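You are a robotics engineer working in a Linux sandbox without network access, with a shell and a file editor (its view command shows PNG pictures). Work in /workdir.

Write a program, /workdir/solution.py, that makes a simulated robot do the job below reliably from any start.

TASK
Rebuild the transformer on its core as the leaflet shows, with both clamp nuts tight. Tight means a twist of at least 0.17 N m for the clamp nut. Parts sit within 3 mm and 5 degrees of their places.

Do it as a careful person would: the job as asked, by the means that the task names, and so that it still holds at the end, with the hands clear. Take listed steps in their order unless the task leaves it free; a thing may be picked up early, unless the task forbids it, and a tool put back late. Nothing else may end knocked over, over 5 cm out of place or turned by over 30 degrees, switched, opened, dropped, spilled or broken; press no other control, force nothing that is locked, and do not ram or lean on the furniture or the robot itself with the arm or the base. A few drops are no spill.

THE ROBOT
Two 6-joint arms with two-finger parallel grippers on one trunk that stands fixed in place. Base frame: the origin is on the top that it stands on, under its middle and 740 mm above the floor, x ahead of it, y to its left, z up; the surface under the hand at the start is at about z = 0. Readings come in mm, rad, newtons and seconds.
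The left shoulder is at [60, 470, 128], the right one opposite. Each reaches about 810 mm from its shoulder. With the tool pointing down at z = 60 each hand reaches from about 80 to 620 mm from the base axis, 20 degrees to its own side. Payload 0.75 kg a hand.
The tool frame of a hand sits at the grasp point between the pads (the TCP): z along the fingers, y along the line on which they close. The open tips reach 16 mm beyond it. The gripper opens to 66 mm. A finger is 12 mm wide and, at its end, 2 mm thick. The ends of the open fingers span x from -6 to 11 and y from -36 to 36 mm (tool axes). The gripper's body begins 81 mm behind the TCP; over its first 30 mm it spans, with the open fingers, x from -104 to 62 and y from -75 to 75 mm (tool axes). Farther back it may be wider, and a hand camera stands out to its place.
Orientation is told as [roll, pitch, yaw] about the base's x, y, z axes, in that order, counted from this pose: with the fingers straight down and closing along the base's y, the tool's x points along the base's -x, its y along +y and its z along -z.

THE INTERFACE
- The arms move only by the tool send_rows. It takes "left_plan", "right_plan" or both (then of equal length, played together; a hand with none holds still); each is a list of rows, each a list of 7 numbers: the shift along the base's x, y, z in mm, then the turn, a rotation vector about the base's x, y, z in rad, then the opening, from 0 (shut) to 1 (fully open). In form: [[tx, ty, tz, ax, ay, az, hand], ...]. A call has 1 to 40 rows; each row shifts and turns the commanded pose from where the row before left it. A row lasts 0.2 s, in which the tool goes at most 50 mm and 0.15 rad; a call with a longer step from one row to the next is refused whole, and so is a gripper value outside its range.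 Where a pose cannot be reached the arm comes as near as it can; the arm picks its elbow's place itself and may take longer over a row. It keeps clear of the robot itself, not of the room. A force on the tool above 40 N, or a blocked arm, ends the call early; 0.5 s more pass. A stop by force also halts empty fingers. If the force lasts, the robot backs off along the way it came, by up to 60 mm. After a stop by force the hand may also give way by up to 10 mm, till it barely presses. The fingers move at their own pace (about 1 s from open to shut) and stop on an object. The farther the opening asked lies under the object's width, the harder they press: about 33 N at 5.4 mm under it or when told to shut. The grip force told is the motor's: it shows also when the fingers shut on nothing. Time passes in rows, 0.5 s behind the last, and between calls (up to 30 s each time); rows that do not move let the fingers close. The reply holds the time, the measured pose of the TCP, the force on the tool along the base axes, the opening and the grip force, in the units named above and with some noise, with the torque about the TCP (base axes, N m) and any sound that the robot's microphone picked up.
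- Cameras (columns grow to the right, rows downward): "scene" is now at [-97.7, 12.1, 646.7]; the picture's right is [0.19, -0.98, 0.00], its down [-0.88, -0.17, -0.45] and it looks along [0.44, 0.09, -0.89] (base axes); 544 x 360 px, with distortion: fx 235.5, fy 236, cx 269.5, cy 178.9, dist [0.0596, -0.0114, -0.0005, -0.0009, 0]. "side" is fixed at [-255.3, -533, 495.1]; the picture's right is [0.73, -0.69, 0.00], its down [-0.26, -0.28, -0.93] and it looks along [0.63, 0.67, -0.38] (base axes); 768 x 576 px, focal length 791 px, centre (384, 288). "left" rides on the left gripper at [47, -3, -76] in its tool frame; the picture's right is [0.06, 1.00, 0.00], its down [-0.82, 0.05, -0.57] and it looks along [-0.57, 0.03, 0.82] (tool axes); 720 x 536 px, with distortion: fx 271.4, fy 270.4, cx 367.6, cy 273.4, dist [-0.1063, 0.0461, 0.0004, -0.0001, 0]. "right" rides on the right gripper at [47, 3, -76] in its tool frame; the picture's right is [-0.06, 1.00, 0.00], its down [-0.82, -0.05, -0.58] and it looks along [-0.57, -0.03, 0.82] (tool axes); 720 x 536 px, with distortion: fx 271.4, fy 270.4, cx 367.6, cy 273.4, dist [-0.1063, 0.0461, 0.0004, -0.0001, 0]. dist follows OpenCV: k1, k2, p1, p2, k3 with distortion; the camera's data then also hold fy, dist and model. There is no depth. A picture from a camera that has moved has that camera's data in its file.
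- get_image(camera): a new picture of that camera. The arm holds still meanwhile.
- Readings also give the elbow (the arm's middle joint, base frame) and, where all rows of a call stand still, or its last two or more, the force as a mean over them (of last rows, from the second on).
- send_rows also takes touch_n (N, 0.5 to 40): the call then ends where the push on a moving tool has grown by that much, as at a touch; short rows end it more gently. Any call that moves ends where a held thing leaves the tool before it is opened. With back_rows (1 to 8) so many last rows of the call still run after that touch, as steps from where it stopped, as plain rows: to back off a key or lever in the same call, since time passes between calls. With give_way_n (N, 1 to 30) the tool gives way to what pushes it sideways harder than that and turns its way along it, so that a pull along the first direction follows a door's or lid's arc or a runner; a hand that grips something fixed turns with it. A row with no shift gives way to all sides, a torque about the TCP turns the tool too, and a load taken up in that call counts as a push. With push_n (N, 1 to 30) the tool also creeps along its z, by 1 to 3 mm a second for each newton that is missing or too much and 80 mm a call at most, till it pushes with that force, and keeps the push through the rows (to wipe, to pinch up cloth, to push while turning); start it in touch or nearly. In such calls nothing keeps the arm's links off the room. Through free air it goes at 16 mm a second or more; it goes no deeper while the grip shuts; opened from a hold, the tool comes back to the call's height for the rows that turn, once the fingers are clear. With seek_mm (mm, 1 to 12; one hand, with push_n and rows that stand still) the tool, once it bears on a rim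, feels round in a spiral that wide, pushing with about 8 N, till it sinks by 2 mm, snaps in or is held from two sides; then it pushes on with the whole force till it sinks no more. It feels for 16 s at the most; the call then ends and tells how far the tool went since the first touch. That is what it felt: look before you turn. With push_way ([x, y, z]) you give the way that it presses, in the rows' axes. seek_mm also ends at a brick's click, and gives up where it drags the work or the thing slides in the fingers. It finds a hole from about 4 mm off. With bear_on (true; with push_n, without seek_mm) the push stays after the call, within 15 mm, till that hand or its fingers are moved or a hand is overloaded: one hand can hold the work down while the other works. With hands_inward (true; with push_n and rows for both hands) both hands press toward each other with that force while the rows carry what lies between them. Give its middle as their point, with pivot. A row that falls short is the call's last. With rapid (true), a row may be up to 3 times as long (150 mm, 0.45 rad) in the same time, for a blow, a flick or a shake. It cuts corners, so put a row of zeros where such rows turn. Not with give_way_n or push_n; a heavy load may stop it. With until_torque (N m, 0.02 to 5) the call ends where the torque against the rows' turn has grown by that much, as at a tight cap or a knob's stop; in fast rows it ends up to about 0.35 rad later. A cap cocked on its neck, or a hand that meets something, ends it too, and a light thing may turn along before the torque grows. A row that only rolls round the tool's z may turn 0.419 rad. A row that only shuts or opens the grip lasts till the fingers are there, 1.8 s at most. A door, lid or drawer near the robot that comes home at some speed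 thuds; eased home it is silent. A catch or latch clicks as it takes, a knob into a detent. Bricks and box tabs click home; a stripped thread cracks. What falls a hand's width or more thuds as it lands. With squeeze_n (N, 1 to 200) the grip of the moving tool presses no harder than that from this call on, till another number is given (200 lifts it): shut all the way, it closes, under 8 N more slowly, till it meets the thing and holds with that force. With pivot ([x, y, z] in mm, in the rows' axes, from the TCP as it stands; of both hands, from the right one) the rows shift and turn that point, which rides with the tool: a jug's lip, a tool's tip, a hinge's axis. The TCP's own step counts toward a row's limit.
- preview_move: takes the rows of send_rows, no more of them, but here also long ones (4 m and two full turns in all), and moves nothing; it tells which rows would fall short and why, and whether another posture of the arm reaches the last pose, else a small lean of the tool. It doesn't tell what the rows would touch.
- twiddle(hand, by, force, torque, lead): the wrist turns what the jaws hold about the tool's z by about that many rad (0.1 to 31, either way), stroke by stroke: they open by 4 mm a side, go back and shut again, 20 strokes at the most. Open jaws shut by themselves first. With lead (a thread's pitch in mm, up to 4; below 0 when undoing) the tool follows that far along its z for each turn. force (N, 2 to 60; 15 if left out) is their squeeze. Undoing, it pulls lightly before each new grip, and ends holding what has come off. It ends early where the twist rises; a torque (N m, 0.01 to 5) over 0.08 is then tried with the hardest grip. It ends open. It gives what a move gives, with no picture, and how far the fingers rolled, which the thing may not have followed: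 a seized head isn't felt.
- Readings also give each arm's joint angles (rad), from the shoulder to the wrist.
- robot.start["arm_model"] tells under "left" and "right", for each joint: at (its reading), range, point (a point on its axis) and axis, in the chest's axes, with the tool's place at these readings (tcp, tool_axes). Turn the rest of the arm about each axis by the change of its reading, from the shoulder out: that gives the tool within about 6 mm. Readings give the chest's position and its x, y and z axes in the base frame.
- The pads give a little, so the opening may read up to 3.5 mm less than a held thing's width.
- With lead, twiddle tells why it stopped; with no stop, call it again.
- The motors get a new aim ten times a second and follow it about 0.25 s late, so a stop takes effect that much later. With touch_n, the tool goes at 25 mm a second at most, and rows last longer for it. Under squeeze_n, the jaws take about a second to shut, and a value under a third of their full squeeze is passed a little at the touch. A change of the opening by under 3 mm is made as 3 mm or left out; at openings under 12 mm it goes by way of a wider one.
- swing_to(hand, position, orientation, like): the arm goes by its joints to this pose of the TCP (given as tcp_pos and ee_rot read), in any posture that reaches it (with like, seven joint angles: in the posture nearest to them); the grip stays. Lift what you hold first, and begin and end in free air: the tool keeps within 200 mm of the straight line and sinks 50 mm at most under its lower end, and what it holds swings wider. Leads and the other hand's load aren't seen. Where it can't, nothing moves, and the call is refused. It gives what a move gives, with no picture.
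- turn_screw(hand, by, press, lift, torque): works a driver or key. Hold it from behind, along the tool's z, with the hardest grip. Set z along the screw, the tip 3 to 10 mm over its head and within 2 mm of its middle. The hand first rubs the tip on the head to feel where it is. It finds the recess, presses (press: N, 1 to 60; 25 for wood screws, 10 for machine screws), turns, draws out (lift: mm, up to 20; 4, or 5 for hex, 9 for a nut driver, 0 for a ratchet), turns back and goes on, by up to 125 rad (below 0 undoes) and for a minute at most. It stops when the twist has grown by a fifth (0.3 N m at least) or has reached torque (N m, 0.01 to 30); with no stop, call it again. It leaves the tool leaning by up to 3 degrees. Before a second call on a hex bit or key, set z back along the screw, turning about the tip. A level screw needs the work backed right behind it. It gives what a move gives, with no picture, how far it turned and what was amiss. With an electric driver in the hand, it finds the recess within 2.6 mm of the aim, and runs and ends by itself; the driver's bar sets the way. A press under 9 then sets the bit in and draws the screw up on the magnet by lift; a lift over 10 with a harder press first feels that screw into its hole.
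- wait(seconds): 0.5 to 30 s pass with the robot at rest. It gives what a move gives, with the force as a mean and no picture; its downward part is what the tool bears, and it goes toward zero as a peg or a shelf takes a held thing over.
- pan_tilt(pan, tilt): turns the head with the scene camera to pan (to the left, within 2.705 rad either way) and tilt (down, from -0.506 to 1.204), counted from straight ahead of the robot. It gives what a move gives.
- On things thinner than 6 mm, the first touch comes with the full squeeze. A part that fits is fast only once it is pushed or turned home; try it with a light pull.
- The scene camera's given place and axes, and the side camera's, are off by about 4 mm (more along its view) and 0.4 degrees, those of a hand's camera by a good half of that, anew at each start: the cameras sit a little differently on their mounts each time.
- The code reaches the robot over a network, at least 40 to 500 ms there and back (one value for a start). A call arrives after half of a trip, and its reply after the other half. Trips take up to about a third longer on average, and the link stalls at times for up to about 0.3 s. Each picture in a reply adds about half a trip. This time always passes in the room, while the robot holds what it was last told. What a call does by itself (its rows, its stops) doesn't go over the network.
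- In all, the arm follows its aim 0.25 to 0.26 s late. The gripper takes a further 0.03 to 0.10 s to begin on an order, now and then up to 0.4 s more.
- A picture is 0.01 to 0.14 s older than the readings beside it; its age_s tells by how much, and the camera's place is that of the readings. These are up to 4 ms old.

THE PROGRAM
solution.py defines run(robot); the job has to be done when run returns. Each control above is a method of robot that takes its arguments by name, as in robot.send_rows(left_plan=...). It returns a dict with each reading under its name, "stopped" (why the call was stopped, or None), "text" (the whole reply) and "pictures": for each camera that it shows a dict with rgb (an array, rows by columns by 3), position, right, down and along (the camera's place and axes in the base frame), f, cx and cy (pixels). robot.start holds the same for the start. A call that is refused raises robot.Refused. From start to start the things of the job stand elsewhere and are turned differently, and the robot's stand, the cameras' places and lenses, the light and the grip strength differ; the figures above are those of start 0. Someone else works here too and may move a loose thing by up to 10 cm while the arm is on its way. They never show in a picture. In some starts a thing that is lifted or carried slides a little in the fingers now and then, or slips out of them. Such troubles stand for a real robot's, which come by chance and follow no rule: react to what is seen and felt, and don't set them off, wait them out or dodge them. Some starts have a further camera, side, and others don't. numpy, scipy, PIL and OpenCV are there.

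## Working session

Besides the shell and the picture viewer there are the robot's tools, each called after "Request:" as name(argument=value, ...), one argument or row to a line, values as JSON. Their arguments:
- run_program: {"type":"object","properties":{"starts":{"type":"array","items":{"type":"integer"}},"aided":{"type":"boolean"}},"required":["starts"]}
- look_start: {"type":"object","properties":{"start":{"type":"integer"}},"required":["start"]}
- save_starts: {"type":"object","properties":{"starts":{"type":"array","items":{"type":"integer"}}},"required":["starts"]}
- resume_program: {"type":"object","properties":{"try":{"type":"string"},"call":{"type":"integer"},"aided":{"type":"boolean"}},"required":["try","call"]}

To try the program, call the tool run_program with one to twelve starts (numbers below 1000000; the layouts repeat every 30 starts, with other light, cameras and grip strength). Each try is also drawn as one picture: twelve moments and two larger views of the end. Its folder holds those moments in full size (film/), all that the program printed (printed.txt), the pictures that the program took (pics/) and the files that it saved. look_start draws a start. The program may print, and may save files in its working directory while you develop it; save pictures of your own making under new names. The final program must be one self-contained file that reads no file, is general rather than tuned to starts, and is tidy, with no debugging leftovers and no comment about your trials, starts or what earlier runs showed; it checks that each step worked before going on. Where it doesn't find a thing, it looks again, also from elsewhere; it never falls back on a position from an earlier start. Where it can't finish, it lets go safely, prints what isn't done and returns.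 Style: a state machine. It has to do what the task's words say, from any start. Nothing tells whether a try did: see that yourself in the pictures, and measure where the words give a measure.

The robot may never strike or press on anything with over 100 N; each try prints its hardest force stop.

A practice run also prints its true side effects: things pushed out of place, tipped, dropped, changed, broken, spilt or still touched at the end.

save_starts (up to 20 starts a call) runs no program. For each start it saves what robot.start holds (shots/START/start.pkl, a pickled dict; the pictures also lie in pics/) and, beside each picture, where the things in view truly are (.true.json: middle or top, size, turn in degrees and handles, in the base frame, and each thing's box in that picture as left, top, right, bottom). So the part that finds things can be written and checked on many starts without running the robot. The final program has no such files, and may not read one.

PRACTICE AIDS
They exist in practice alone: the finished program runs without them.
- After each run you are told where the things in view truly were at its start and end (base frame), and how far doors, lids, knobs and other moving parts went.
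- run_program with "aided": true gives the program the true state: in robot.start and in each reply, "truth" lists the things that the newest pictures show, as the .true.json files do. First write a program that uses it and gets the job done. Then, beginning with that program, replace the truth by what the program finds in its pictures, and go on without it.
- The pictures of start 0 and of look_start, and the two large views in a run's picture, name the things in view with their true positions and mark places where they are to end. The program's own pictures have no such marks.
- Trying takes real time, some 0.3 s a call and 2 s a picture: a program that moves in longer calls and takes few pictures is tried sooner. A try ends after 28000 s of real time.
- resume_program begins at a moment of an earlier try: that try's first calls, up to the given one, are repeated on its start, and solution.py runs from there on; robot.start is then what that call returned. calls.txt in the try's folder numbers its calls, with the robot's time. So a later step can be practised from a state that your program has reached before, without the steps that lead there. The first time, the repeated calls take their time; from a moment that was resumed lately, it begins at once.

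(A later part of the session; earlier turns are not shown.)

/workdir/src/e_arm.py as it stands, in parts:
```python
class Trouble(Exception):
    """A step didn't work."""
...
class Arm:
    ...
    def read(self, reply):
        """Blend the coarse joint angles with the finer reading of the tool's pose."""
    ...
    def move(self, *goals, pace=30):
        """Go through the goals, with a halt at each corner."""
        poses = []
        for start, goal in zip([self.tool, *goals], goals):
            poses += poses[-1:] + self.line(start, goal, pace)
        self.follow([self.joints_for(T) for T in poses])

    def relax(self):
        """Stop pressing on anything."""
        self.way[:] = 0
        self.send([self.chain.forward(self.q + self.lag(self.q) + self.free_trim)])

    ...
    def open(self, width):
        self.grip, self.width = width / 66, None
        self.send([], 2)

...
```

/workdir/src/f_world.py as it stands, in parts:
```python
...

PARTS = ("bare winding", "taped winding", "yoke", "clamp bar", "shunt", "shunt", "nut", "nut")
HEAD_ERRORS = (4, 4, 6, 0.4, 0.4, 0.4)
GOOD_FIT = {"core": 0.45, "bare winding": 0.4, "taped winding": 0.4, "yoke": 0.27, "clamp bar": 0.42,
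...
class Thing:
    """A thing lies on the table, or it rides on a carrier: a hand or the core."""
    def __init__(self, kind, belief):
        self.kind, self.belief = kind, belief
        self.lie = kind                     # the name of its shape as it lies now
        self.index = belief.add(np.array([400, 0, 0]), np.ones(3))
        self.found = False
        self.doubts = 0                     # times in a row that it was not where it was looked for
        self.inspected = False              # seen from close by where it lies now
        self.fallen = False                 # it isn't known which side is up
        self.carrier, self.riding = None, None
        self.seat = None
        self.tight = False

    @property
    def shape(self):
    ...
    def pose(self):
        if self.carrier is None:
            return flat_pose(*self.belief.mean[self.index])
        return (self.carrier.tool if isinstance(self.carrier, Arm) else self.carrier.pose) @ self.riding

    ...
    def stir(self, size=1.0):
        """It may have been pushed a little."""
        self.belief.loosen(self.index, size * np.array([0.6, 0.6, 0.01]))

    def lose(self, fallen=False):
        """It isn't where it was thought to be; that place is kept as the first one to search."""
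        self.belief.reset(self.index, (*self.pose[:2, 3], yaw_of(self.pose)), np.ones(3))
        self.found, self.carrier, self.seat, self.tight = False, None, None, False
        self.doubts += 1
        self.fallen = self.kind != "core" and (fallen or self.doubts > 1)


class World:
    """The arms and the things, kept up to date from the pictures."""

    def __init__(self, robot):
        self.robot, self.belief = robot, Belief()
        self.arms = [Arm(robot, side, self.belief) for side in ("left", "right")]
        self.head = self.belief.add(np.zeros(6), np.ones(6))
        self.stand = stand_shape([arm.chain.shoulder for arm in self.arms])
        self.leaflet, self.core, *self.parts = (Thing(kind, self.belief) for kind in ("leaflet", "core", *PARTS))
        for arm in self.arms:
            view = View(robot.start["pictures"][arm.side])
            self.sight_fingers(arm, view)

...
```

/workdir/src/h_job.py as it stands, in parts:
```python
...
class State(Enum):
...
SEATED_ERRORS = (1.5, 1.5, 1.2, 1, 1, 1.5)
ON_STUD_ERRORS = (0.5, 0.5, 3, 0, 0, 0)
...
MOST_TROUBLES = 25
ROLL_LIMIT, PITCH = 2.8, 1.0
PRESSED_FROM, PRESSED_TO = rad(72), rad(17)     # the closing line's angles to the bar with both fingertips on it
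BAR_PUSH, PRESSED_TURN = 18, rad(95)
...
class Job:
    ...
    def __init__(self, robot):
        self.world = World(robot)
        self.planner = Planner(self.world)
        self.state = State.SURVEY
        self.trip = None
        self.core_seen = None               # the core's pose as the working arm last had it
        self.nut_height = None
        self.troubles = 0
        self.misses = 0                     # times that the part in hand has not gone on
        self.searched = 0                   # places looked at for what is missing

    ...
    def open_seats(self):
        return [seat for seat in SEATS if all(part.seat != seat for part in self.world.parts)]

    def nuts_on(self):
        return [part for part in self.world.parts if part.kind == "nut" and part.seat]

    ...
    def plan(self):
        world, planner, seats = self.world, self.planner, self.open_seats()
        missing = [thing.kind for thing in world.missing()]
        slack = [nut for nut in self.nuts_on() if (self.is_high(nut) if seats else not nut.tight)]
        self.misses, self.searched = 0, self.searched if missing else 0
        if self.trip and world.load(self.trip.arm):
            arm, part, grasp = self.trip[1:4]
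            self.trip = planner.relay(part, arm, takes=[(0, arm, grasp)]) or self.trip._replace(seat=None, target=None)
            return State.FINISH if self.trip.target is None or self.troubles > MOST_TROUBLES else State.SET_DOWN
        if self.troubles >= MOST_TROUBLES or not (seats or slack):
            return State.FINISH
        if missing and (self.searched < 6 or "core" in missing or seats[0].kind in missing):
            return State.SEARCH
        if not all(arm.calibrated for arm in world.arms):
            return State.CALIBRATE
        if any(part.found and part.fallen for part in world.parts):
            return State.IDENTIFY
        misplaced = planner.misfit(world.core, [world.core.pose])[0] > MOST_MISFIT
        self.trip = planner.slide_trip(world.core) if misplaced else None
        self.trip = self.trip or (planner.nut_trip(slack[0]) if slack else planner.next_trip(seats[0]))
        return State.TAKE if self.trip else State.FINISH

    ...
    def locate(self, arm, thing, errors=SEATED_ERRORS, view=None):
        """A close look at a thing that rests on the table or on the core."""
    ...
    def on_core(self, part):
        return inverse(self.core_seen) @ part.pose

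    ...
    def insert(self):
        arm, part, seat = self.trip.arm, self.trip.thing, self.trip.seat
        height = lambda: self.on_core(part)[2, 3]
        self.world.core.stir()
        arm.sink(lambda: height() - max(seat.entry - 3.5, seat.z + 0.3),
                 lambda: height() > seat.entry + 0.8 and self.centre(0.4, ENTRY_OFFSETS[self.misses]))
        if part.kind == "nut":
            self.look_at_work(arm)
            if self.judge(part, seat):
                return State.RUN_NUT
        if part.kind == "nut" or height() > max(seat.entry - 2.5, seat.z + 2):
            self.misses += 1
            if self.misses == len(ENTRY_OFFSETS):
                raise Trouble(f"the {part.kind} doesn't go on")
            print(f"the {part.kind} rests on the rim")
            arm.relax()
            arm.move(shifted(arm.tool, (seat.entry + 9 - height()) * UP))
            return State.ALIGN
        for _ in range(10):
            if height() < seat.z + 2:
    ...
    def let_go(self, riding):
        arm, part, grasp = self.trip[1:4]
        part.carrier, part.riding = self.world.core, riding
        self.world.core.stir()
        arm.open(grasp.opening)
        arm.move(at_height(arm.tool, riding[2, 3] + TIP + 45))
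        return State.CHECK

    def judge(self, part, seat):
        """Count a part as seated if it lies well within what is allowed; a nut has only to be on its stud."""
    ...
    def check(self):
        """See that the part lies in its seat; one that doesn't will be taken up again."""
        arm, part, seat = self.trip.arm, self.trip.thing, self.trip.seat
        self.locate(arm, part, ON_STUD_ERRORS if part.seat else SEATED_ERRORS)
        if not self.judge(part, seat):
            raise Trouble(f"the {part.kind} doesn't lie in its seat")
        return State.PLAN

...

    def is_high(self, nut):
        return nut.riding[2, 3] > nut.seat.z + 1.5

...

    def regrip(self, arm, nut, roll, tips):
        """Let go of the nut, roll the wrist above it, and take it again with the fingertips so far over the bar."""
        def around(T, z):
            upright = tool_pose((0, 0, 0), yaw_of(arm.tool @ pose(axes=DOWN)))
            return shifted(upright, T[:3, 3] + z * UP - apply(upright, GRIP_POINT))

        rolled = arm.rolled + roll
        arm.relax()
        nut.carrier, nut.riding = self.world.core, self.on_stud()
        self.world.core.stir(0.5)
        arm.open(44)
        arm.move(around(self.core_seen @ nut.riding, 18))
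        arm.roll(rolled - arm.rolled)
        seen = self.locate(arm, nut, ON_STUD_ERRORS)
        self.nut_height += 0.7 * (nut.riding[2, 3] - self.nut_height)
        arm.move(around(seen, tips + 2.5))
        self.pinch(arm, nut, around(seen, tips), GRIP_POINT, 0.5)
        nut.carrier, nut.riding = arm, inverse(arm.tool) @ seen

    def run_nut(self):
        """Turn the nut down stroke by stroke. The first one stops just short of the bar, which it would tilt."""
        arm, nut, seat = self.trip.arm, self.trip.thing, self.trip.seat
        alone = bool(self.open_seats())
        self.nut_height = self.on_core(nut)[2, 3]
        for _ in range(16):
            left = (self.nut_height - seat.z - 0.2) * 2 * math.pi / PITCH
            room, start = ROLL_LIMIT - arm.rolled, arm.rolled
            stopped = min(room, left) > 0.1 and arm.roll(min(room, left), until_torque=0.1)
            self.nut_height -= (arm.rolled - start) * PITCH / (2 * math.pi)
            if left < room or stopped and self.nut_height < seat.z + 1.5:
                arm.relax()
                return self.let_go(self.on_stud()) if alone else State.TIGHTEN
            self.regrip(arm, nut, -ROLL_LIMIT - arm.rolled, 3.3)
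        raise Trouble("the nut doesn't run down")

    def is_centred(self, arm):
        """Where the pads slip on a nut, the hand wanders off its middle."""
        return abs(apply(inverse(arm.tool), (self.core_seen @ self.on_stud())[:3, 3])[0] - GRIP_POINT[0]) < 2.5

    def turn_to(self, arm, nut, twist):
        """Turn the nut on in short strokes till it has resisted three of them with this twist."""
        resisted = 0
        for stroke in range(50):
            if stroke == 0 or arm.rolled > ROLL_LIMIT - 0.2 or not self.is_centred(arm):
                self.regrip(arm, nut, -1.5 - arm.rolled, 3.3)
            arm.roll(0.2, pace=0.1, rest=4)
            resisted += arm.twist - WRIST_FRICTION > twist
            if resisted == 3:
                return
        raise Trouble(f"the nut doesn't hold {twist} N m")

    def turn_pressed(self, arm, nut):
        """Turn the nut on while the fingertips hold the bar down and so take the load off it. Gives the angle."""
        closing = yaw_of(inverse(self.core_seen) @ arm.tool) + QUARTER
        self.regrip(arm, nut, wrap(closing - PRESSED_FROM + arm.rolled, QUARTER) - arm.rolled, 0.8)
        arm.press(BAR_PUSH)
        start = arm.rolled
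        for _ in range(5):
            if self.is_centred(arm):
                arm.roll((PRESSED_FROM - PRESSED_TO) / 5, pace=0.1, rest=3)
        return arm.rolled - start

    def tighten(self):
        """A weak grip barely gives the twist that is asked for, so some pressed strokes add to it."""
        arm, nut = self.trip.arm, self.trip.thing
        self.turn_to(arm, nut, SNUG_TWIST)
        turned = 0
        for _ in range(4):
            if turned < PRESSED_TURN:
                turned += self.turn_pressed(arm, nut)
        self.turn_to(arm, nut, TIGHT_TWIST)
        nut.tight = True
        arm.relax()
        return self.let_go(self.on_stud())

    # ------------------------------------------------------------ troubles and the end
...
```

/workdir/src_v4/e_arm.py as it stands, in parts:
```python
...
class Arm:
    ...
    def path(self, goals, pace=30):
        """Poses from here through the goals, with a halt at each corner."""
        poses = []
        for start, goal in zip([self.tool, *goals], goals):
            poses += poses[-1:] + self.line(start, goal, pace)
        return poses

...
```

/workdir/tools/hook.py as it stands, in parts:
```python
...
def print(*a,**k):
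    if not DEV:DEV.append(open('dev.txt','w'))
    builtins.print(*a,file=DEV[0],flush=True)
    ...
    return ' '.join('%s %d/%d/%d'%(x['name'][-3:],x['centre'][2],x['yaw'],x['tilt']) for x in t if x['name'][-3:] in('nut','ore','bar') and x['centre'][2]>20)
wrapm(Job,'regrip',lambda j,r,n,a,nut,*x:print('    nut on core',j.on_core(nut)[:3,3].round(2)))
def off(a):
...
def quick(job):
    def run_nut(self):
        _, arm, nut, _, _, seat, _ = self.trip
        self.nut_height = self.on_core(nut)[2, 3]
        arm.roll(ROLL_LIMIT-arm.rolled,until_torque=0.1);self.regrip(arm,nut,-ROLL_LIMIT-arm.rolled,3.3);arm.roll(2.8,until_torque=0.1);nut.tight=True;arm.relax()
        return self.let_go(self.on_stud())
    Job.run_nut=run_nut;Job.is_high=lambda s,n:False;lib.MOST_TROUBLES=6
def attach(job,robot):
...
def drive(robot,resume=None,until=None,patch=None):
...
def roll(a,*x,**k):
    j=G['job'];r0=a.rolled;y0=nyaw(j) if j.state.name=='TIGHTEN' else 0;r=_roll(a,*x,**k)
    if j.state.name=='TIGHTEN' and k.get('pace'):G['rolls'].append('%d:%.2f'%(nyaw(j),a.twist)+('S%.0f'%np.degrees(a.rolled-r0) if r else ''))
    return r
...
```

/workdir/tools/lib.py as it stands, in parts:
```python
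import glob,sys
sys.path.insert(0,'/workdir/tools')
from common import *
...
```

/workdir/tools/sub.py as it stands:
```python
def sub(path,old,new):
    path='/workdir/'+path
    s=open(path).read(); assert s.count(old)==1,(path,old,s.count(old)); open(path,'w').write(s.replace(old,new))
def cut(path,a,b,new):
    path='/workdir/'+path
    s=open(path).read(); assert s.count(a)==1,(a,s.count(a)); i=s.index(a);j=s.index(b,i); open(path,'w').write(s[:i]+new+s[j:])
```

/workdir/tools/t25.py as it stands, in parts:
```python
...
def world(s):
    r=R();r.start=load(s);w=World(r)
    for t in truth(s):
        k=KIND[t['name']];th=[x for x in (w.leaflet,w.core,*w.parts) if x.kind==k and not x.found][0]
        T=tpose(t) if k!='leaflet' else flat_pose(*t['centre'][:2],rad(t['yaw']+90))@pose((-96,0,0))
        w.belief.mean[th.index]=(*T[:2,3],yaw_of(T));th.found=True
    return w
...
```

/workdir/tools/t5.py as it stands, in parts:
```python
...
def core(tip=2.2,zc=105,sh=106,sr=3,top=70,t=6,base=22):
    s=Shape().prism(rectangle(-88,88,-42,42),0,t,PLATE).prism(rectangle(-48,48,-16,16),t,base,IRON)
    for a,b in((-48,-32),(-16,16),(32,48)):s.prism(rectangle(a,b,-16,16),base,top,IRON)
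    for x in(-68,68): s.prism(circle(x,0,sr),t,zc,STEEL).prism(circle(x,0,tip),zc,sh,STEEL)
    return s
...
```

```bash
cd /workdir && cp -r src src_v5 && cat > /tmp/e1.py <<'EOF'
import sys;sys.path.insert(0,'/workdir/tools')
from sub import *
J='src/h_job.py'
sub(J,"""ROLL_LIMIT, PITCH = 2.8, 1.0
""","""MOST_NUT_TRIES = 4
ROLL_LIMIT, PITCH = 2.8, 1.0
""")
sub(J,"""        self.nut_height = None
""","")
sub(J,"""        slack = [nut for nut in self.nuts_on() if (self.is_high(nut) if seats else not nut.tight)]
""","""        slack = [nut for nut in sorted(self.nuts_on(), key=lambda nut: nut.tries)
                 if (nut.is_high if seats else not nut.tight) and nut.tries < MOST_NUT_TRIES]
""")
sub(J,"""        self.locate(arm, part, ON_STUD_ERRORS if part.seat else SEATED_ERRORS)
        if not self.judge(part, seat):
""","""        if part.seat:
            self.locate_nut(arm, part)
            part.tight &= not part.is_high
        else:
            self.locate(arm, part)
        if not self.judge(part, seat):
""")
cut(J,"    def is_high(self, nut):","    def regrip(self",'''    def locate_nut(self, arm, nut):
        """The turns tell a nut's height better than the camera does, unless it hasn't followed them."""
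        nut.carrier, nut.riding = self.world.core, nut.on_stud
        seen = self.locate(arm, nut, ON_STUD_ERRORS)
        rise = nut.riding[2, 3] - nut.on_stud[2, 3]
        nut.gap += rise - np.clip(rise, -1.6, 1.6)
        return seen

''')
sub(J,"""        nut.carrier, nut.riding = self.world.core, self.on_stud()
        self.world.core.stir(0.5)
        arm.open(44)
        arm.move(around(self.core_seen @ nut.riding, 18))
        arm.roll(rolled - arm.rolled)
        seen = self.locate(arm, nut, ON_STUD_ERRORS)
        self.nut_height += 0.7 * (nut.riding[2, 3] - self.nut_height)
""","""        self.world.core.stir(0.5)
        arm.open(44)
        arm.move(around(self.core_seen @ nut.on_stud, 18))
        arm.roll(rolled - arm.rolled)
        seen = self.locate_nut(arm, nut)
""")
cut(J,"    def run_nut(self):","    def is_centred(self",'''    def run_nut(self):
        """Turn the nut down stroke by stroke till just short of the bar, which one nut alone would cock."""
        arm, nut = self.trip.arm, self.trip.thing
        nut.tries += 1
        for _ in range(12):
            left, room, start = (nut.gap - 0.2) * 2 * math.pi / PITCH, ROLL_LIMIT - arm.rolled, arm.rolled
            stopped = min(room, left) > 0.1 and arm.roll(min(room, left), until_torque=0.1)
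            nut.gap -= (arm.rolled - start) * PITCH / (2 * math.pi)
            if not nut.is_high and (stopped or left < room):
                arm.relax()
                return self.let_go(nut.on_stud) if self.open_seats() else State.TIGHTEN
            self.regrip(arm, nut, -ROLL_LIMIT - arm.rolled, 3.3)
        raise Trouble("the nut doesn't run down")

''')
sub(J,"""    def is_centred(self, arm):
""","""    def is_centred(self, arm, nut):
""")
sub(J,"(self.core_seen @ self.on_stud())[:3, 3]","(self.core_seen @ nut.on_stud)[:3, 3]")
sub(J,"not self.is_centred(arm):","not self.is_centred(arm, nut):")
sub(J,"if self.is_centred(arm):","if self.is_centred(arm, nut):")
sub(J,"""        nut.tight = True
        arm.relax()
        return self.let_go(self.on_stud())
""","""        nut.tight, nut.gap = True, 0.0
        arm.relax()
        return self.let_go(nut.on_stud)
""")
sub(J,"self.world.core, self.on_stud()","self.world.core, part.on_stud")
W='src/f_world.py'
sub(W,"""        self.seat = None
        self.tight = False

""","""        self.seat = None

""")
sub(W,"self.found, self.carrier, self.seat, self.tight = False, None, None, False","self.found, self.carrier, self.seat = False, None, None")
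sub(W,"""class World:
""",'''class Nut(Thing):
    def __init__(self, belief):
        super().__init__("nut", belief)
        self.gap = THREAD_LENGTH            # how far it still has to go down its stud
        self.tight = False
        self.tries = 0

    @property
    def on_stud(self):
        """Its pose on the core."""
        return pose((self.seat.x, 0, self.seat.z + self.gap))

    @property
    def is_high(self):
        return self.gap > 0.7


class World:
''')
sub(W,'''PARTS = ("bare winding", "taped winding", "yoke", "clamp bar", "shunt", "shunt", "nut", "nut")
''','''KINDS = ("leaflet", "core", "bare winding", "taped winding", "yoke", "clamp bar", "shunt", "shunt")
THREAD_LENGTH = 6.0                         # from where a nut takes hold of its stud down to the bar
''')
sub(W,'''        self.leaflet, self.core, *self.parts = (Thing(kind, self.belief) for kind in ("leaflet", "core", *PARTS))
''','''        self.leaflet, self.core, *self.parts = (Thing(kind, self.belief) for kind in KINDS)
        self.parts += [Nut(self.belief), Nut(self.belief)]
''')
EOF
python /tmp/e1.py; grep -n "PARTS\|on_stud\|nut_height" src/*.py tools/hook.py tools/lib.py tools/dev.py tools/t25.py tools/t55.py tools/t22.py
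```

```text
src/f_world.py:61:    def on_stud(self):
src/h_job.py:440:        nut.carrier, nut.riding = self.world.core, nut.on_stud
src/h_job.py:442:        rise = nut.riding[2, 3] - nut.on_stud[2, 3]
src/h_job.py:456:        arm.move(around(self.core_seen @ nut.on_stud, 18))
src/h_job.py:473:                return self.let_go(nut.on_stud) if self.open_seats() else State.TIGHTEN
src/h_job.py:479:        return abs(apply(inverse(arm.tool), (self.core_seen @ nut.on_stud)[:3, 3])[0] - GRIP_POINT[0]) < 2.5
src/h_job.py:515:        return self.let_go(nut.on_stud)
src/h_job.py:524:                part.carrier, part.riding = self.world.core, part.on_stud
tools/hook.py:51:        self.nut_height = self.on_core(nut)[2, 3]
tools/hook.py:53:        return self.let_go(self.on_stud())
tools/hook.py:81:    return apply(inverse(j.trip.arm.tool),(j.core_seen@j.on_stud())[:3,3])[0]-GRIP_POINT[0]
```

```bash
cd /workdir && cat > /tmp/e2.py <<'EOF'
import sys;sys.path.insert(0,'/workdir/tools')
from sub import *
J='src/h_job.py'
sub(J,"""            if self.judge(part, seat):
                return State.RUN_NUT
""","""            if self.judge(part, seat):
                part.gap = THREAD_LENGTH
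                return State.RUN_NUT
""")
H='tools/hook.py'
sub(H,"        self.nut_height = self.on_core(nut)[2, 3]\n","")
sub(H,"nut.tight=True;arm.relax()\n        return self.let_go(self.on_stud())","nut.tight=True;nut.gap=0;arm.relax()\n        return self.let_go(nut.on_stud)")
sub(H,"Job.is_high=lambda s,n:False;","Nut.is_high=False;")
sub(H,"j.core_seen@j.on_stud()","j.core_seen@j.trip.thing.on_stud")
sub(H,"print('    nut on core',j.on_core(nut)[:3,3].round(2))","print('    nut on core',j.on_core(nut)[:3,3].round(2),'gap %.2f'%nut.gap)")
EOF
python /tmp/e2.py; cat tools/lib.py | head -40; cat > tools/build.sh <<'EOF'
#!/bin/bash
cd /workdir && cat src/*.py | python -c "import sys;print(sys.stdin.read().rstrip())" > final.py && python -m py_compile final.py && wc final.py && awk 'length>120' final.py
EOF
chmod +x tools/build.sh; tools/build.sh; python -m pyflakes final.py 2>&1 | head; cat > solution.py <<'EOF'
import sys; sys.path.insert(0,'/workdir/tools')
from hook import *
def run(robot):
    drive(robot)
EOF
```

```text
import glob,sys
sys.path.insert(0,'/workdir/tools')
from common import *
from dev import *
from mont import mont
for _f in sorted(glob.glob('/workdir/src/*.py')):
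    exec(compile(open(_f).read(),_f,'exec'))
def draw(view,fits,scale=1,box=None,g=0.6):
    im=gain(view.rgb,g)
    if box is None: box=(0,0,*view.size)
    if box=='auto':
        px=np.vstack([(f.outline if hasattr(f,'outline') else f).pixels for f in fits]); lo=np.maximum(px.min(0)-15,0).astype(int);hi=np.minimum(px.max(0)+15,view.size).astype(int);box=(*lo,*(hi-lo))
    x,y,w,h=box
    if scale>20: scale=scale/max(w,h)
    im=cv2.resize(im[y:y+h,x:x+w],None,fx=scale,fy=scale,interpolation=cv2.INTER_CUBIC)
    for f in fits:
        if hasattr(f,'outline'):
            if not f.count: continue
            px=view.project(apply(f.pose,f.outline.local));sup=f.support if len(f.support)==len(px) else np.zeros(len(px))
        else: px=f.pixels;sup=np.ones(len(px))
        for p,s in zip(px,sup):
            q=(p-[x,y]+0.5)*scale-0.5
            cv2.circle(im,(int(round(q[0]*4)),int(round(q[1]*4))),3,(0,255,0) if s>0.4 else (0,0,255),-1,cv2.LINE_AA,2)
    return im
def tpose(t): return flat_pose(t['centre'][0],t['centre'][1],rad(t['yaw']),t['foot_top_z'][0])
def rpose(r,h): return pose(r[h+'_tcp_pos'],rmat(r[h+'_ee_rot']))
KIND={'transformer core':'core','bare winding':'bare winding','taped winding':'taped winding','iron yoke':'yoke','clamp bar':'clamp bar','small iron shunt':'shunt','clamp nut':'nut','leaflet':'leaflet'}
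def fits(run):
    """Replays the searches of a run: yields (n, name, view, T, free, others, attached, pose, score)."""
    L=readlog('runs/'+run);f=open('runs/'+run+'/fits.pkl','rb');calls=[x for x in L if x[0] not in('start','note')];off=None
    sh=lambda l:[(SHAPES[s] if isinstance(s,str) else s,P) for s,P in l]
    while True:
        try:n,c,name,cam,T,free,o,a,P,sc=pickle.load(f)
        except EOFError:return
        if name=='fingers':off=0;continue
        if off is None: off=c-1-[i for i,x in enumerate(calls) if x[0]=='get_image' and x[1]['camera']!='scene'][0]
        k,kw,r=calls[c-1-off];v=View(r['pictures'][kw['camera']]);v.camera=cam;v.reply=r
        yield n,name,v,T,free,sh(o),sh(a),P,sc
 1958 11730 95857 final.py
python3.13: No module named pyflakes
```

Request:
run_program(
  starts=[1,5,42,43,44,45,46,47,48,49,50,51],
  aided=true,
)

```text
start 1: the program ran to its end; ended at 1088 s after 738 calls; force stops 0; side effects: none; picture: runs/042_start1/film.png
truly, at the start (base frame, mm): transformer core middle [229.0, 151.0, 53.0], turned -100.0 degrees; bare winding middle [452.0, 261.0, 10.0], turned -57.0 degrees; taped winding middle [228.0, -154.0, 10.0], turned 176.0 degrees; iron yoke middle [361.0, 118.0, 8.0], turned 75.0 degrees; clamp bar middle [484.0, 21.0, 5.0], turned 116.0 degrees; small iron shunt middle [491.0, -163.0, 5.0], turned 134.0 degrees; small iron shunt middle [406.0, -157.0, 5.0], turned 158.0 degrees; clamp nut middle [400.0, -22.0, 7.0], turned -3.0 degrees; clamp nut middle [287.0, -83.0, 7.0], turned -119.0 degrees; leaflet middle [671.0, 47.0, 133.0], turned -89.0 degrees
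truly, at the end (base frame, mm): transformer core middle [227.0, 151.0, 53.0], turned -101.0 degrees; bare winding middle [227.0, 151.0, 33.0], turned -101.0 degrees; taped winding middle [227.0, 152.0, 61.0], turned -101.0 degrees; iron yoke middle [227.0, 151.0, 79.0], turned 79.0 degrees; clamp bar middle [226.0, 151.0, 92.0], turned -101.0 degrees; small iron shunt middle [232.0, 174.0, 47.0], turned -101.0 degrees; small iron shunt middle [223.0, 127.0, 47.0], turned -101.0 degrees; clamp nut middle [240.0, 218.0, 104.0], turned 176.0 degrees; clamp nut middle [214.0, 84.0, 104.0], turned -64.0 degrees
c439 TAKE: the nut isn't where it was
c738 Done: all parts are seated and both nuts are tight.
real 1394 s

start 5: the program ran to its end; ended at 1420 s after 809 calls; force stops 0; side effects: none; picture: runs/042_start5/film.png
truly, at the start (base frame, mm): transformer core middle [391.0, 15.0, 53.0], turned 81.0 degrees; bare winding middle [419.0, 222.0, 10.0], turned 86.0 degrees; taped winding middle [202.0, -103.0, 10.0], turned -105.0 degrees; iron yoke middle [290.0, 232.0, 8.0], turned 137.0 degrees; clamp bar middle [523.0, 203.0, 5.0], turned 93.0 degrees; small iron shunt middle [284.0, -103.0, 5.0], turned 82.0 degrees; small iron shunt middle [358.0, -303.0, 5.0], turned 152.0 degrees; clamp nut middle [223.0, 62.0, 7.0], turned -82.0 degrees; clamp nut middle [419.0, -242.0, 7.0], turned -168.0 degrees; leaflet middle [605.0, -137.0, 133.0], turned -87.0 degrees
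truly, at the end (base frame, mm): transformer core middle [363.0, 33.0, 53.0], turned 82.0 degrees; bare winding middle [364.0, 33.0, 33.0], turned 82.0 degrees; taped winding middle [364.0, 32.0, 61.0], turned 82.0 degrees; iron yoke middle [363.0, 33.0, 79.0], turned 82.0 degrees; clamp bar middle [363.0, 32.0, 92.0], turned 82.0 degrees; small iron shunt middle [367.0, 56.0, 47.0], turned 82.0 degrees; small iron shunt middle [360.0, 10.0, 47.0], turned -98.0 degrees; clamp nut middle [373.0, 100.0, 104.0], turned 138.0 degrees; clamp nut middle [354.0, -35.0, 104.0], turned -159.0 degrees; leaflet middle [605.0, -137.0, 133.0], turned -87.0 degrees
c78 TAKE: the shunt isn't where it was
c93 CARRY: the part slipped out of the fingers
c231 CARRY: the part slipped out of the fingers
c512 the nut rests on the rim
c809 Done: all parts are seated and both nuts are tight.
real 1626 s

start 42: the program ran to its end; ended at 1170 s after 818 calls; force stops 0; side effects: none; picture: runs/042_start42/film.png
truly, at the start (base frame, mm): transformer core middle [417.0, 37.0, 53.0], turned -81.0 degrees; bare winding middle [275.0, 84.0, 10.0], turned 51.0 degrees; taped winding middle [433.0, -151.0, 10.0], turned 69.0 degrees; iron yoke middle [255.0, -22.0, 8.0], turned 28.0 degrees; clamp bar middle [427.0, 293.0, 5.0], turned -27.0 degrees; small iron shunt middle [468.0, -219.0, 5.0], turned 104.0 degrees; small iron shunt middle [316.0, -128.0, 5.0], turned 39.0 degrees; clamp nut middle [512.0, 131.0, 7.0], turned -25.0 degrees; clamp nut middle [533.0, -59.0, 7.0], turned 160.0 degrees; leaflet middle [670.0, 44.0, 133.0], turned -91.0 degrees
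truly, at the end (base frame, mm): transformer core middle [366.0, 106.0, 53.0], turned -106.0 degrees; bare winding middle [367.0, 105.0, 33.0], turned -106.0 degrees; taped winding middle [366.0, 106.0, 61.0], turned -107.0 degrees; iron yoke middle [366.0, 106.0, 79.0], turned 73.0 degrees; clamp bar middle [366.0, 105.0, 92.0], turned -106.0 degrees; small iron shunt middle [373.0, 129.0, 47.0], turned 74.0 degrees; small iron shunt middle [360.0, 82.0, 47.0], turned 74.0 degrees; clamp nut middle [347.0, 40.0, 104.0], turned -69.0 degrees; clamp nut middle [385.0, 171.0, 104.0], turned 59.0 degrees
c818 Done: all parts are seated and both nuts are tight.
real 1532 s

start 43: the program ran to its end; ended at 1832 s after 1206 calls; force stops 0; side effects: none; picture: runs/042_start43/film.png
truly, at the start (base frame, mm): transformer core middle [221.0, 193.0, 53.0], turned -72.0 degrees; bare winding middle [439.0, 321.0, 10.0], turned 165.0 degrees; taped winding middle [440.0, -257.0, 10.0], turned 153.0 degrees; iron yoke middle [213.0, -113.0, 8.0], turned 140.0 degrees; clamp bar middle [365.0, 4.0, 5.0], turned 131.0 degrees; small iron shunt middle [325.0, -234.0, 5.0], turned 141.0 degrees; small iron shunt middle [231.0, 27.0, 5.0], turned 35.0 degrees; clamp nut middle [332.0, 123.0, 7.0], turned -144.0 degrees; clamp nut middle [412.0, -128.0, 7.0], turned -34.0 degrees; leaflet middle [663.0, -31.0, 133.0], turned -88.0 degrees
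truly, at the end (base frame, mm): transformer core middle [232.0, 180.0, 53.0], turned -75.0 degrees; bare winding middle [232.0, 180.0, 33.0], turned 105.0 degrees; taped winding middle [233.0, 180.0, 61.0], turned -75.0 degrees; iron yoke middle [232.0, 180.0, 79.0], turned -75.0 degrees; clamp bar middle [232.0, 180.0, 92.0], turned 106.0 degrees; small iron shunt middle [226.0, 202.0, 47.0], turned -75.0 degrees; small iron shunt middle [239.0, 156.0, 47.0], turned 105.0 degrees; clamp nut middle [250.0, 115.0, 104.0], turned -26.0 degrees; clamp nut middle [214.0, 246.0, 105.0], turned 93.0 degrees
c315 CARRY: the part slipped out of the fingers
c538 CARRY: the part slipped out of the fingers
c687 RUN_NUT: the nut isn't where it was
c921 RUN_NUT: the nut doesn't run down
c1052 RUN_NUT: the nut doesn't run down
c1201 RUN_NUT: the nut doesn't run down
c1206 Not done: a nut isn't tight
real 2029 s

start 44: the program ran to its end; ended at 1154 s after 722 calls; force stops 0; side effects: none; picture: runs/042_start44/film.png
truly, at the start (base frame, mm): transformer core middle [341.0, 29.0, 53.0], turned -67.0 degrees; bare winding middle [360.0, 208.0, 10.0], turned 98.0 degrees; taped winding middle [354.0, -216.0, 10.0], turned 165.0 degrees; iron yoke middle [95.0, 216.0, 8.0], turned 81.0 degrees; clamp bar middle [115.0, 48.0, 5.0], turned -108.0 degrees; small iron shunt middle [255.0, -217.0, 5.0], turned 149.0 degrees; small iron shunt middle [214.0, 81.0, 5.0], turned -41.0 degrees; clamp nut middle [284.0, -138.0, 7.0], turned -126.0 degrees; clamp nut middle [209.0, -52.0, 7.0], turned 126.0 degrees; leaflet middle [574.0, 167.0, 133.0], turned -92.0 degrees
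truly, at the end (base frame, mm): transformer core middle [339.0, 27.0, 53.0], turned -69.0 degrees; bare winding middle [340.0, 27.0, 33.0], turned 111.0 degrees; taped winding middle [338.0, 27.0, 61.0], turned -69.0 degrees; iron yoke middle [339.0, 26.0, 79.0], turned 111.0 degrees; clamp bar middle [338.0, 27.0, 92.0], turned -69.0 degrees; small iron shunt middle [331.0, 49.0, 47.0], turned -69.0 degrees; small iron shunt middle [349.0, 4.0, 47.0], turned -69.0 degrees; clamp nut middle [364.0, -36.0, 104.0], turned 177.0 degrees; clamp nut middle [314.0, 90.0, 104.0], turned 14.0 degrees; leaflet middle [574.0, 167.0, 133.0], turned -92.0 degrees
c176 TAKE: the taped winding isn't where it was
c722 Done: all parts are seated and both nuts are tight.
real 1410 s

start 45: the program ran to its end; ended at 1032 s after 716 calls; force stops 0; side effects: none; picture: runs/042_start45/film.png
truly, at the start (base frame, mm): transformer core middle [156.0, -99.0, 53.0], turned 21.0 degrees; bare winding middle [342.0, 270.0, 10.0], turned 80.0 degrees; taped winding middle [470.0, -73.0, 10.0], turned -89.0 degrees; iron yoke middle [181.0, 145.0, 8.0], turned -160.0 degrees; clamp bar middle [406.0, 149.0, 5.0], turned 20.0 degrees; small iron shunt middle [315.0, -250.0, 5.0], turned 22.0 degrees; small iron shunt middle [273.0, 132.0, 5.0], turned 93.0 degrees; clamp nut middle [357.0, -44.0, 7.0], turned -123.0 degrees; clamp nut middle [409.0, 9.0, 7.0], turned -177.0 degrees; leaflet middle [656.0, 163.0, 133.0], turned -92.0 degrees
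truly, at the end (base frame, mm): transformer core middle [157.0, -102.0, 53.0], turned 20.0 degrees; bare winding middle [157.0, -101.0, 33.0], turned 20.0 degrees; taped winding middle [157.0, -102.0, 61.0], turned -161.0 degrees; iron yoke middle [157.0, -103.0, 79.0], turned -161.0 degrees; clamp bar middle [156.0, -102.0, 92.0], turned 20.0 degrees; small iron shunt middle [135.0, -110.0, 47.0], turned 19.0 degrees; small iron shunt middle [180.0, -93.0, 47.0], turned 19.0 degrees; clamp nut middle [93.0, -125.0, 104.0], turned -136.0 degrees; clamp nut middle [221.0, -79.0, 104.0], turned 73.0 degrees
c30 SET_DOWN: the part slipped out of the fingers
c716 Done: all parts are seated and both nuts are tight.
real 1308 s

start 46: the program ran to its end; ended at 1069 s after 604 calls; force stops 0; side effects: none; picture: runs/042_start46/film.png
truly, at the start (base frame, mm): transformer core middle [220.0, -145.0, 53.0], turned 100.0 degrees; bare winding middle [384.0, 154.0, 10.0], turned -164.0 degrees; taped winding middle [479.0, -36.0, 10.0], turned 121.0 degrees; iron yoke middle [344.0, 315.0, 8.0], turned 159.0 degrees; clamp bar middle [246.0, 63.0, 5.0], turned 116.0 degrees; small iron shunt middle [370.0, -188.0, 5.0], turned 85.0 degrees; small iron shunt middle [488.0, -273.0, 5.0], turned 109.0 degrees; clamp nut middle [405.0, -35.0, 7.0], turned -156.0 degrees; clamp nut middle [464.0, -189.0, 7.0], turned 114.0 degrees; leaflet middle [655.0, 61.0, 133.0], turned -91.0 degrees
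truly, at the end (base frame, mm): transformer core middle [219.0, -145.0, 53.0], turned 101.0 degrees; bare winding middle [218.0, -145.0, 33.0], turned -79.0 degrees; taped winding middle [219.0, -145.0, 61.0], turned 101.0 degrees; iron yoke middle [218.0, -145.0, 79.0], turned 100.0 degrees; clamp bar middle [218.0, -145.0, 92.0], turned 101.0 degrees; small iron shunt middle [223.0, -167.0, 47.0], turned 101.0 degrees; small iron shunt middle [215.0, -120.0, 47.0], turned 101.0 degrees; clamp nut middle [206.0, -78.0, 104.0], turned 88.0 degrees; clamp nut middle [231.0, -212.0, 104.0], turned 90.0 degrees
c194 TAKE: the yoke isn't where it was
c604 Done: all parts are seated and both nuts are tight.
real 1332 s

start 47: the program ran to its end; ended at 1348 s after 770 calls; force stops 0; side effects: none; picture: runs/042_start47/film.png
truly, at the start (base frame, mm): transformer core middle [371.0, 28.0, 53.0], turned -94.0 degrees; bare winding middle [290.0, 195.0, 10.0], turned 161.0 degrees; taped winding middle [392.0, -163.0, 10.0], turned 107.0 degrees; iron yoke middle [239.0, -150.0, 8.0], turned 82.0 degrees; clamp bar middle [185.0, -11.0, 5.0], turned -42.0 degrees; small iron shunt middle [479.0, -118.0, 5.0], turned 114.0 degrees; small iron shunt middle [329.0, -245.0, 5.0], turned 27.0 degrees; clamp nut middle [388.0, 172.0, 7.0], turned 170.0 degrees; clamp nut middle [458.0, 33.0, 7.0], turned 137.0 degrees; leaflet middle [636.0, 74.0, 133.0], turned -84.0 degrees
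truly, at the end (base frame, mm): transformer core middle [368.0, 30.0, 53.0], turned -92.0 degrees; bare winding middle [368.0, 30.0, 33.0], turned 89.0 degrees; taped winding middle [367.0, 30.0, 61.0], turned 88.0 degrees; iron yoke middle [368.0, 29.0, 79.0], turned 88.0 degrees; clamp bar middle [368.0, 29.0, 92.0], turned -92.0 degrees; small iron shunt middle [369.0, 53.0, 47.0], turned 88.0 degrees; small iron shunt middle [367.0, 6.0, 47.0], turned 89.0 degrees; clamp nut middle [366.0, -38.0, 104.0], turned 133.0 degrees; clamp nut middle [370.0, 98.0, 104.0], turned 1.0 degrees
c22 TAKE: the bare winding isn't where it was
c770 Done: all parts are seated and both nuts are tight.
real 1587 s

start 48: the program ran to its end; ended at 1175 s after 724 calls; force stops 0; side effects: none; picture: runs/042_start48/film.png
truly, at the start (base frame, mm): transformer core middle [383.0, 47.0, 53.0], turned -91.0 degrees; bare winding middle [458.0, 274.0, 10.0], turned 170.0 degrees; taped winding middle [394.0, -137.0, 10.0], turned -15.0 degrees; iron yoke middle [152.0, 53.0, 8.0], turned -150.0 degrees; clamp bar middle [209.0, -36.0, 5.0], turned -180.0 degrees; small iron shunt middle [299.0, -97.0, 5.0], turned 150.0 degrees; small iron shunt middle [292.0, -249.0, 5.0], turned 42.0 degrees; clamp nut middle [401.0, 172.0, 7.0], turned 94.0 degrees; clamp nut middle [489.0, -162.0, 7.0], turned -173.0 degrees; leaflet middle [678.0, 37.0, 133.0], turned -88.0 degrees
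truly, at the end (base frame, mm): transformer core middle [349.0, 36.0, 53.0], turned -85.0 degrees; bare winding middle [350.0, 36.0, 33.0], turned 95.0 degrees; taped winding middle [349.0, 37.0, 61.0], turned 95.0 degrees; iron yoke middle [349.0, 36.0, 79.0], turned -85.0 degrees; clamp bar middle [349.0, 37.0, 92.0], turned 95.0 degrees; small iron shunt middle [347.0, 60.0, 47.0], turned 96.0 degrees; small iron shunt middle [351.0, 13.0, 47.0], turned 95.0 degrees; clamp nut middle [343.0, 104.0, 104.0], turned 15.0 degrees; clamp nut middle [356.0, -32.0, 104.0], turned 160.0 degrees
c724 Done: all parts are seated and both nuts are tight.
real 1399 s

start 49: the program ran to its end; ended at 1096 s after 691 calls; force stops 0; side effects: none; picture: runs/042_start49/film.png
truly, at the start (base frame, mm): transformer core middle [202.0, 91.0, 53.0], turned 0.0 degrees; bare winding middle [265.0, 287.0, 10.0], turned 83.0 degrees; taped winding middle [459.0, -23.0, 10.0], turned -88.0 degrees; iron yoke middle [354.0, 312.0, 8.0], turned 109.0 degrees; clamp bar middle [428.0, 126.0, 5.0], turned -71.0 degrees; small iron shunt middle [483.0, -121.0, 5.0], turned 112.0 degrees; small iron shunt middle [397.0, -230.0, 5.0], turned -96.0 degrees; clamp nut middle [279.0, -7.0, 7.0], turned -27.0 degrees; clamp nut middle [266.0, -221.0, 7.0], turned 46.0 degrees; leaflet middle [664.0, 33.0, 133.0], turned -92.0 degrees
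truly, at the end (base frame, mm): transformer core middle [202.0, 101.0, 53.0], turned 0.0 degrees; bare winding middle [202.0, 101.0, 33.0], turned 180.0 degrees; taped winding middle [203.0, 101.0, 61.0], turned 0.0 degrees; iron yoke middle [203.0, 102.0, 79.0], turned 180.0 degrees; clamp bar middle [201.0, 101.0, 92.0], turned 0.0 degrees; small iron shunt middle [227.0, 101.0, 47.0], turned 0.0 degrees; small iron shunt middle [179.0, 100.0, 47.0], turned 180.0 degrees; clamp nut middle [134.0, 101.0, 104.0], turned -52.0 degrees; clamp nut middle [270.0, 101.0, 104.0], turned -22.0 degrees
c265 TAKE: the clamp bar isn't where it was
c691 Done: all parts are seated and both nuts are tight.
real 1347 s

start 50: the program ran to its end; ended at 984 s after 672 calls; force stops 0; side effects: none; picture: runs/042_start50/film.png
truly, at the start (base frame, mm): transformer core middle [210.0, 66.0, 53.0], turned 2.0 degrees; bare winding middle [199.0, 235.0, 10.0], turned -71.0 degrees; taped winding middle [290.0, -125.0, 10.0], turned -94.0 degrees; iron yoke middle [75.0, 262.0, 8.0], turned -88.0 degrees; clamp bar middle [400.0, -8.0, 5.0], turned -74.0 degrees; small iron shunt middle [338.0, 10.0, 5.0], turned 164.0 degrees; small iron shunt middle [198.0, -86.0, 5.0], turned 54.0 degrees; clamp nut middle [296.0, 183.0, 7.0], turned 131.0 degrees; clamp nut middle [244.0, 156.0, 7.0], turned -46.0 degrees; leaflet middle [564.0, 44.0, 133.0], turned -90.0 degrees
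truly, at the end (base frame, mm): transformer core middle [208.0, 76.0, 53.0], turned 1.0 degrees; bare winding middle [209.0, 76.0, 33.0], turned 1.0 degrees; taped winding middle [208.0, 76.0, 61.0], turned -179.0 degrees; iron yoke middle [208.0, 76.0, 79.0], turned -179.0 degrees; clamp bar middle [208.0, 77.0, 92.0], turned 1.0 degrees; small iron shunt middle [232.0, 78.0, 47.0], turned -179.0 degrees; small iron shunt middle [184.0, 76.0, 47.0], turned -179.0 degrees; clamp nut middle [140.0, 76.0, 104.0], turned 62.0 degrees; clamp nut middle [276.0, 77.0, 104.0], turned -133.0 degrees
c61 CARRY: the part slipped out of the fingers
c88 SET_DOWN: the shunt doesn't get down to the table
c672 Done: all parts are seated and both nuts are tight.
real 1272 s

start 51: the program ran to its end; ended at 1075 s after 652 calls; force stops 0; side effects: none; picture: runs/042_start51/film.png
truly, at the start (base frame, mm): transformer core middle [332.0, -25.0, 53.0], turned -84.0 degrees; bare winding middle [333.0, 136.0, 10.0], turned 133.0 degrees; taped winding middle [403.0, -191.0, 10.0], turned -54.0 degrees; iron yoke middle [151.0, -50.0, 8.0], turned 89.0 degrees; clamp bar middle [433.0, 34.0, 5.0], turned -90.0 degrees; small iron shunt middle [207.0, -168.0, 5.0], turned 59.0 degrees; small iron shunt middle [479.0, -107.0, 5.0], turned -81.0 degrees; clamp nut middle [230.0, 3.0, 7.0], turned -104.0 degrees; clamp nut middle [234.0, -47.0, 7.0], turned 103.0 degrees; leaflet middle [620.0, -23.0, 133.0], turned -89.0 degrees
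truly, at the end (base frame, mm): transformer core middle [331.0, -25.0, 53.0], turned -84.0 degrees; bare winding middle [331.0, -25.0, 33.0], turned 96.0 degrees; taped winding middle [332.0, -25.0, 61.0], turned 96.0 degrees; iron yoke middle [332.0, -25.0, 79.0], turned 97.0 degrees; clamp bar middle [331.0, -25.0, 92.0], turned -84.0 degrees; small iron shunt middle [334.0, -48.0, 47.0], turned 96.0 degrees; small iron shunt middle [329.0, 0.0, 47.0], turned -84.0 degrees; clamp nut middle [339.0, -92.0, 104.0], turned -161.0 degrees; clamp nut middle [324.0, 43.0, 104.0], turned 78.0 degrees
c652 Done: all parts are seated and both nuts are tight.
real 1339 s
```

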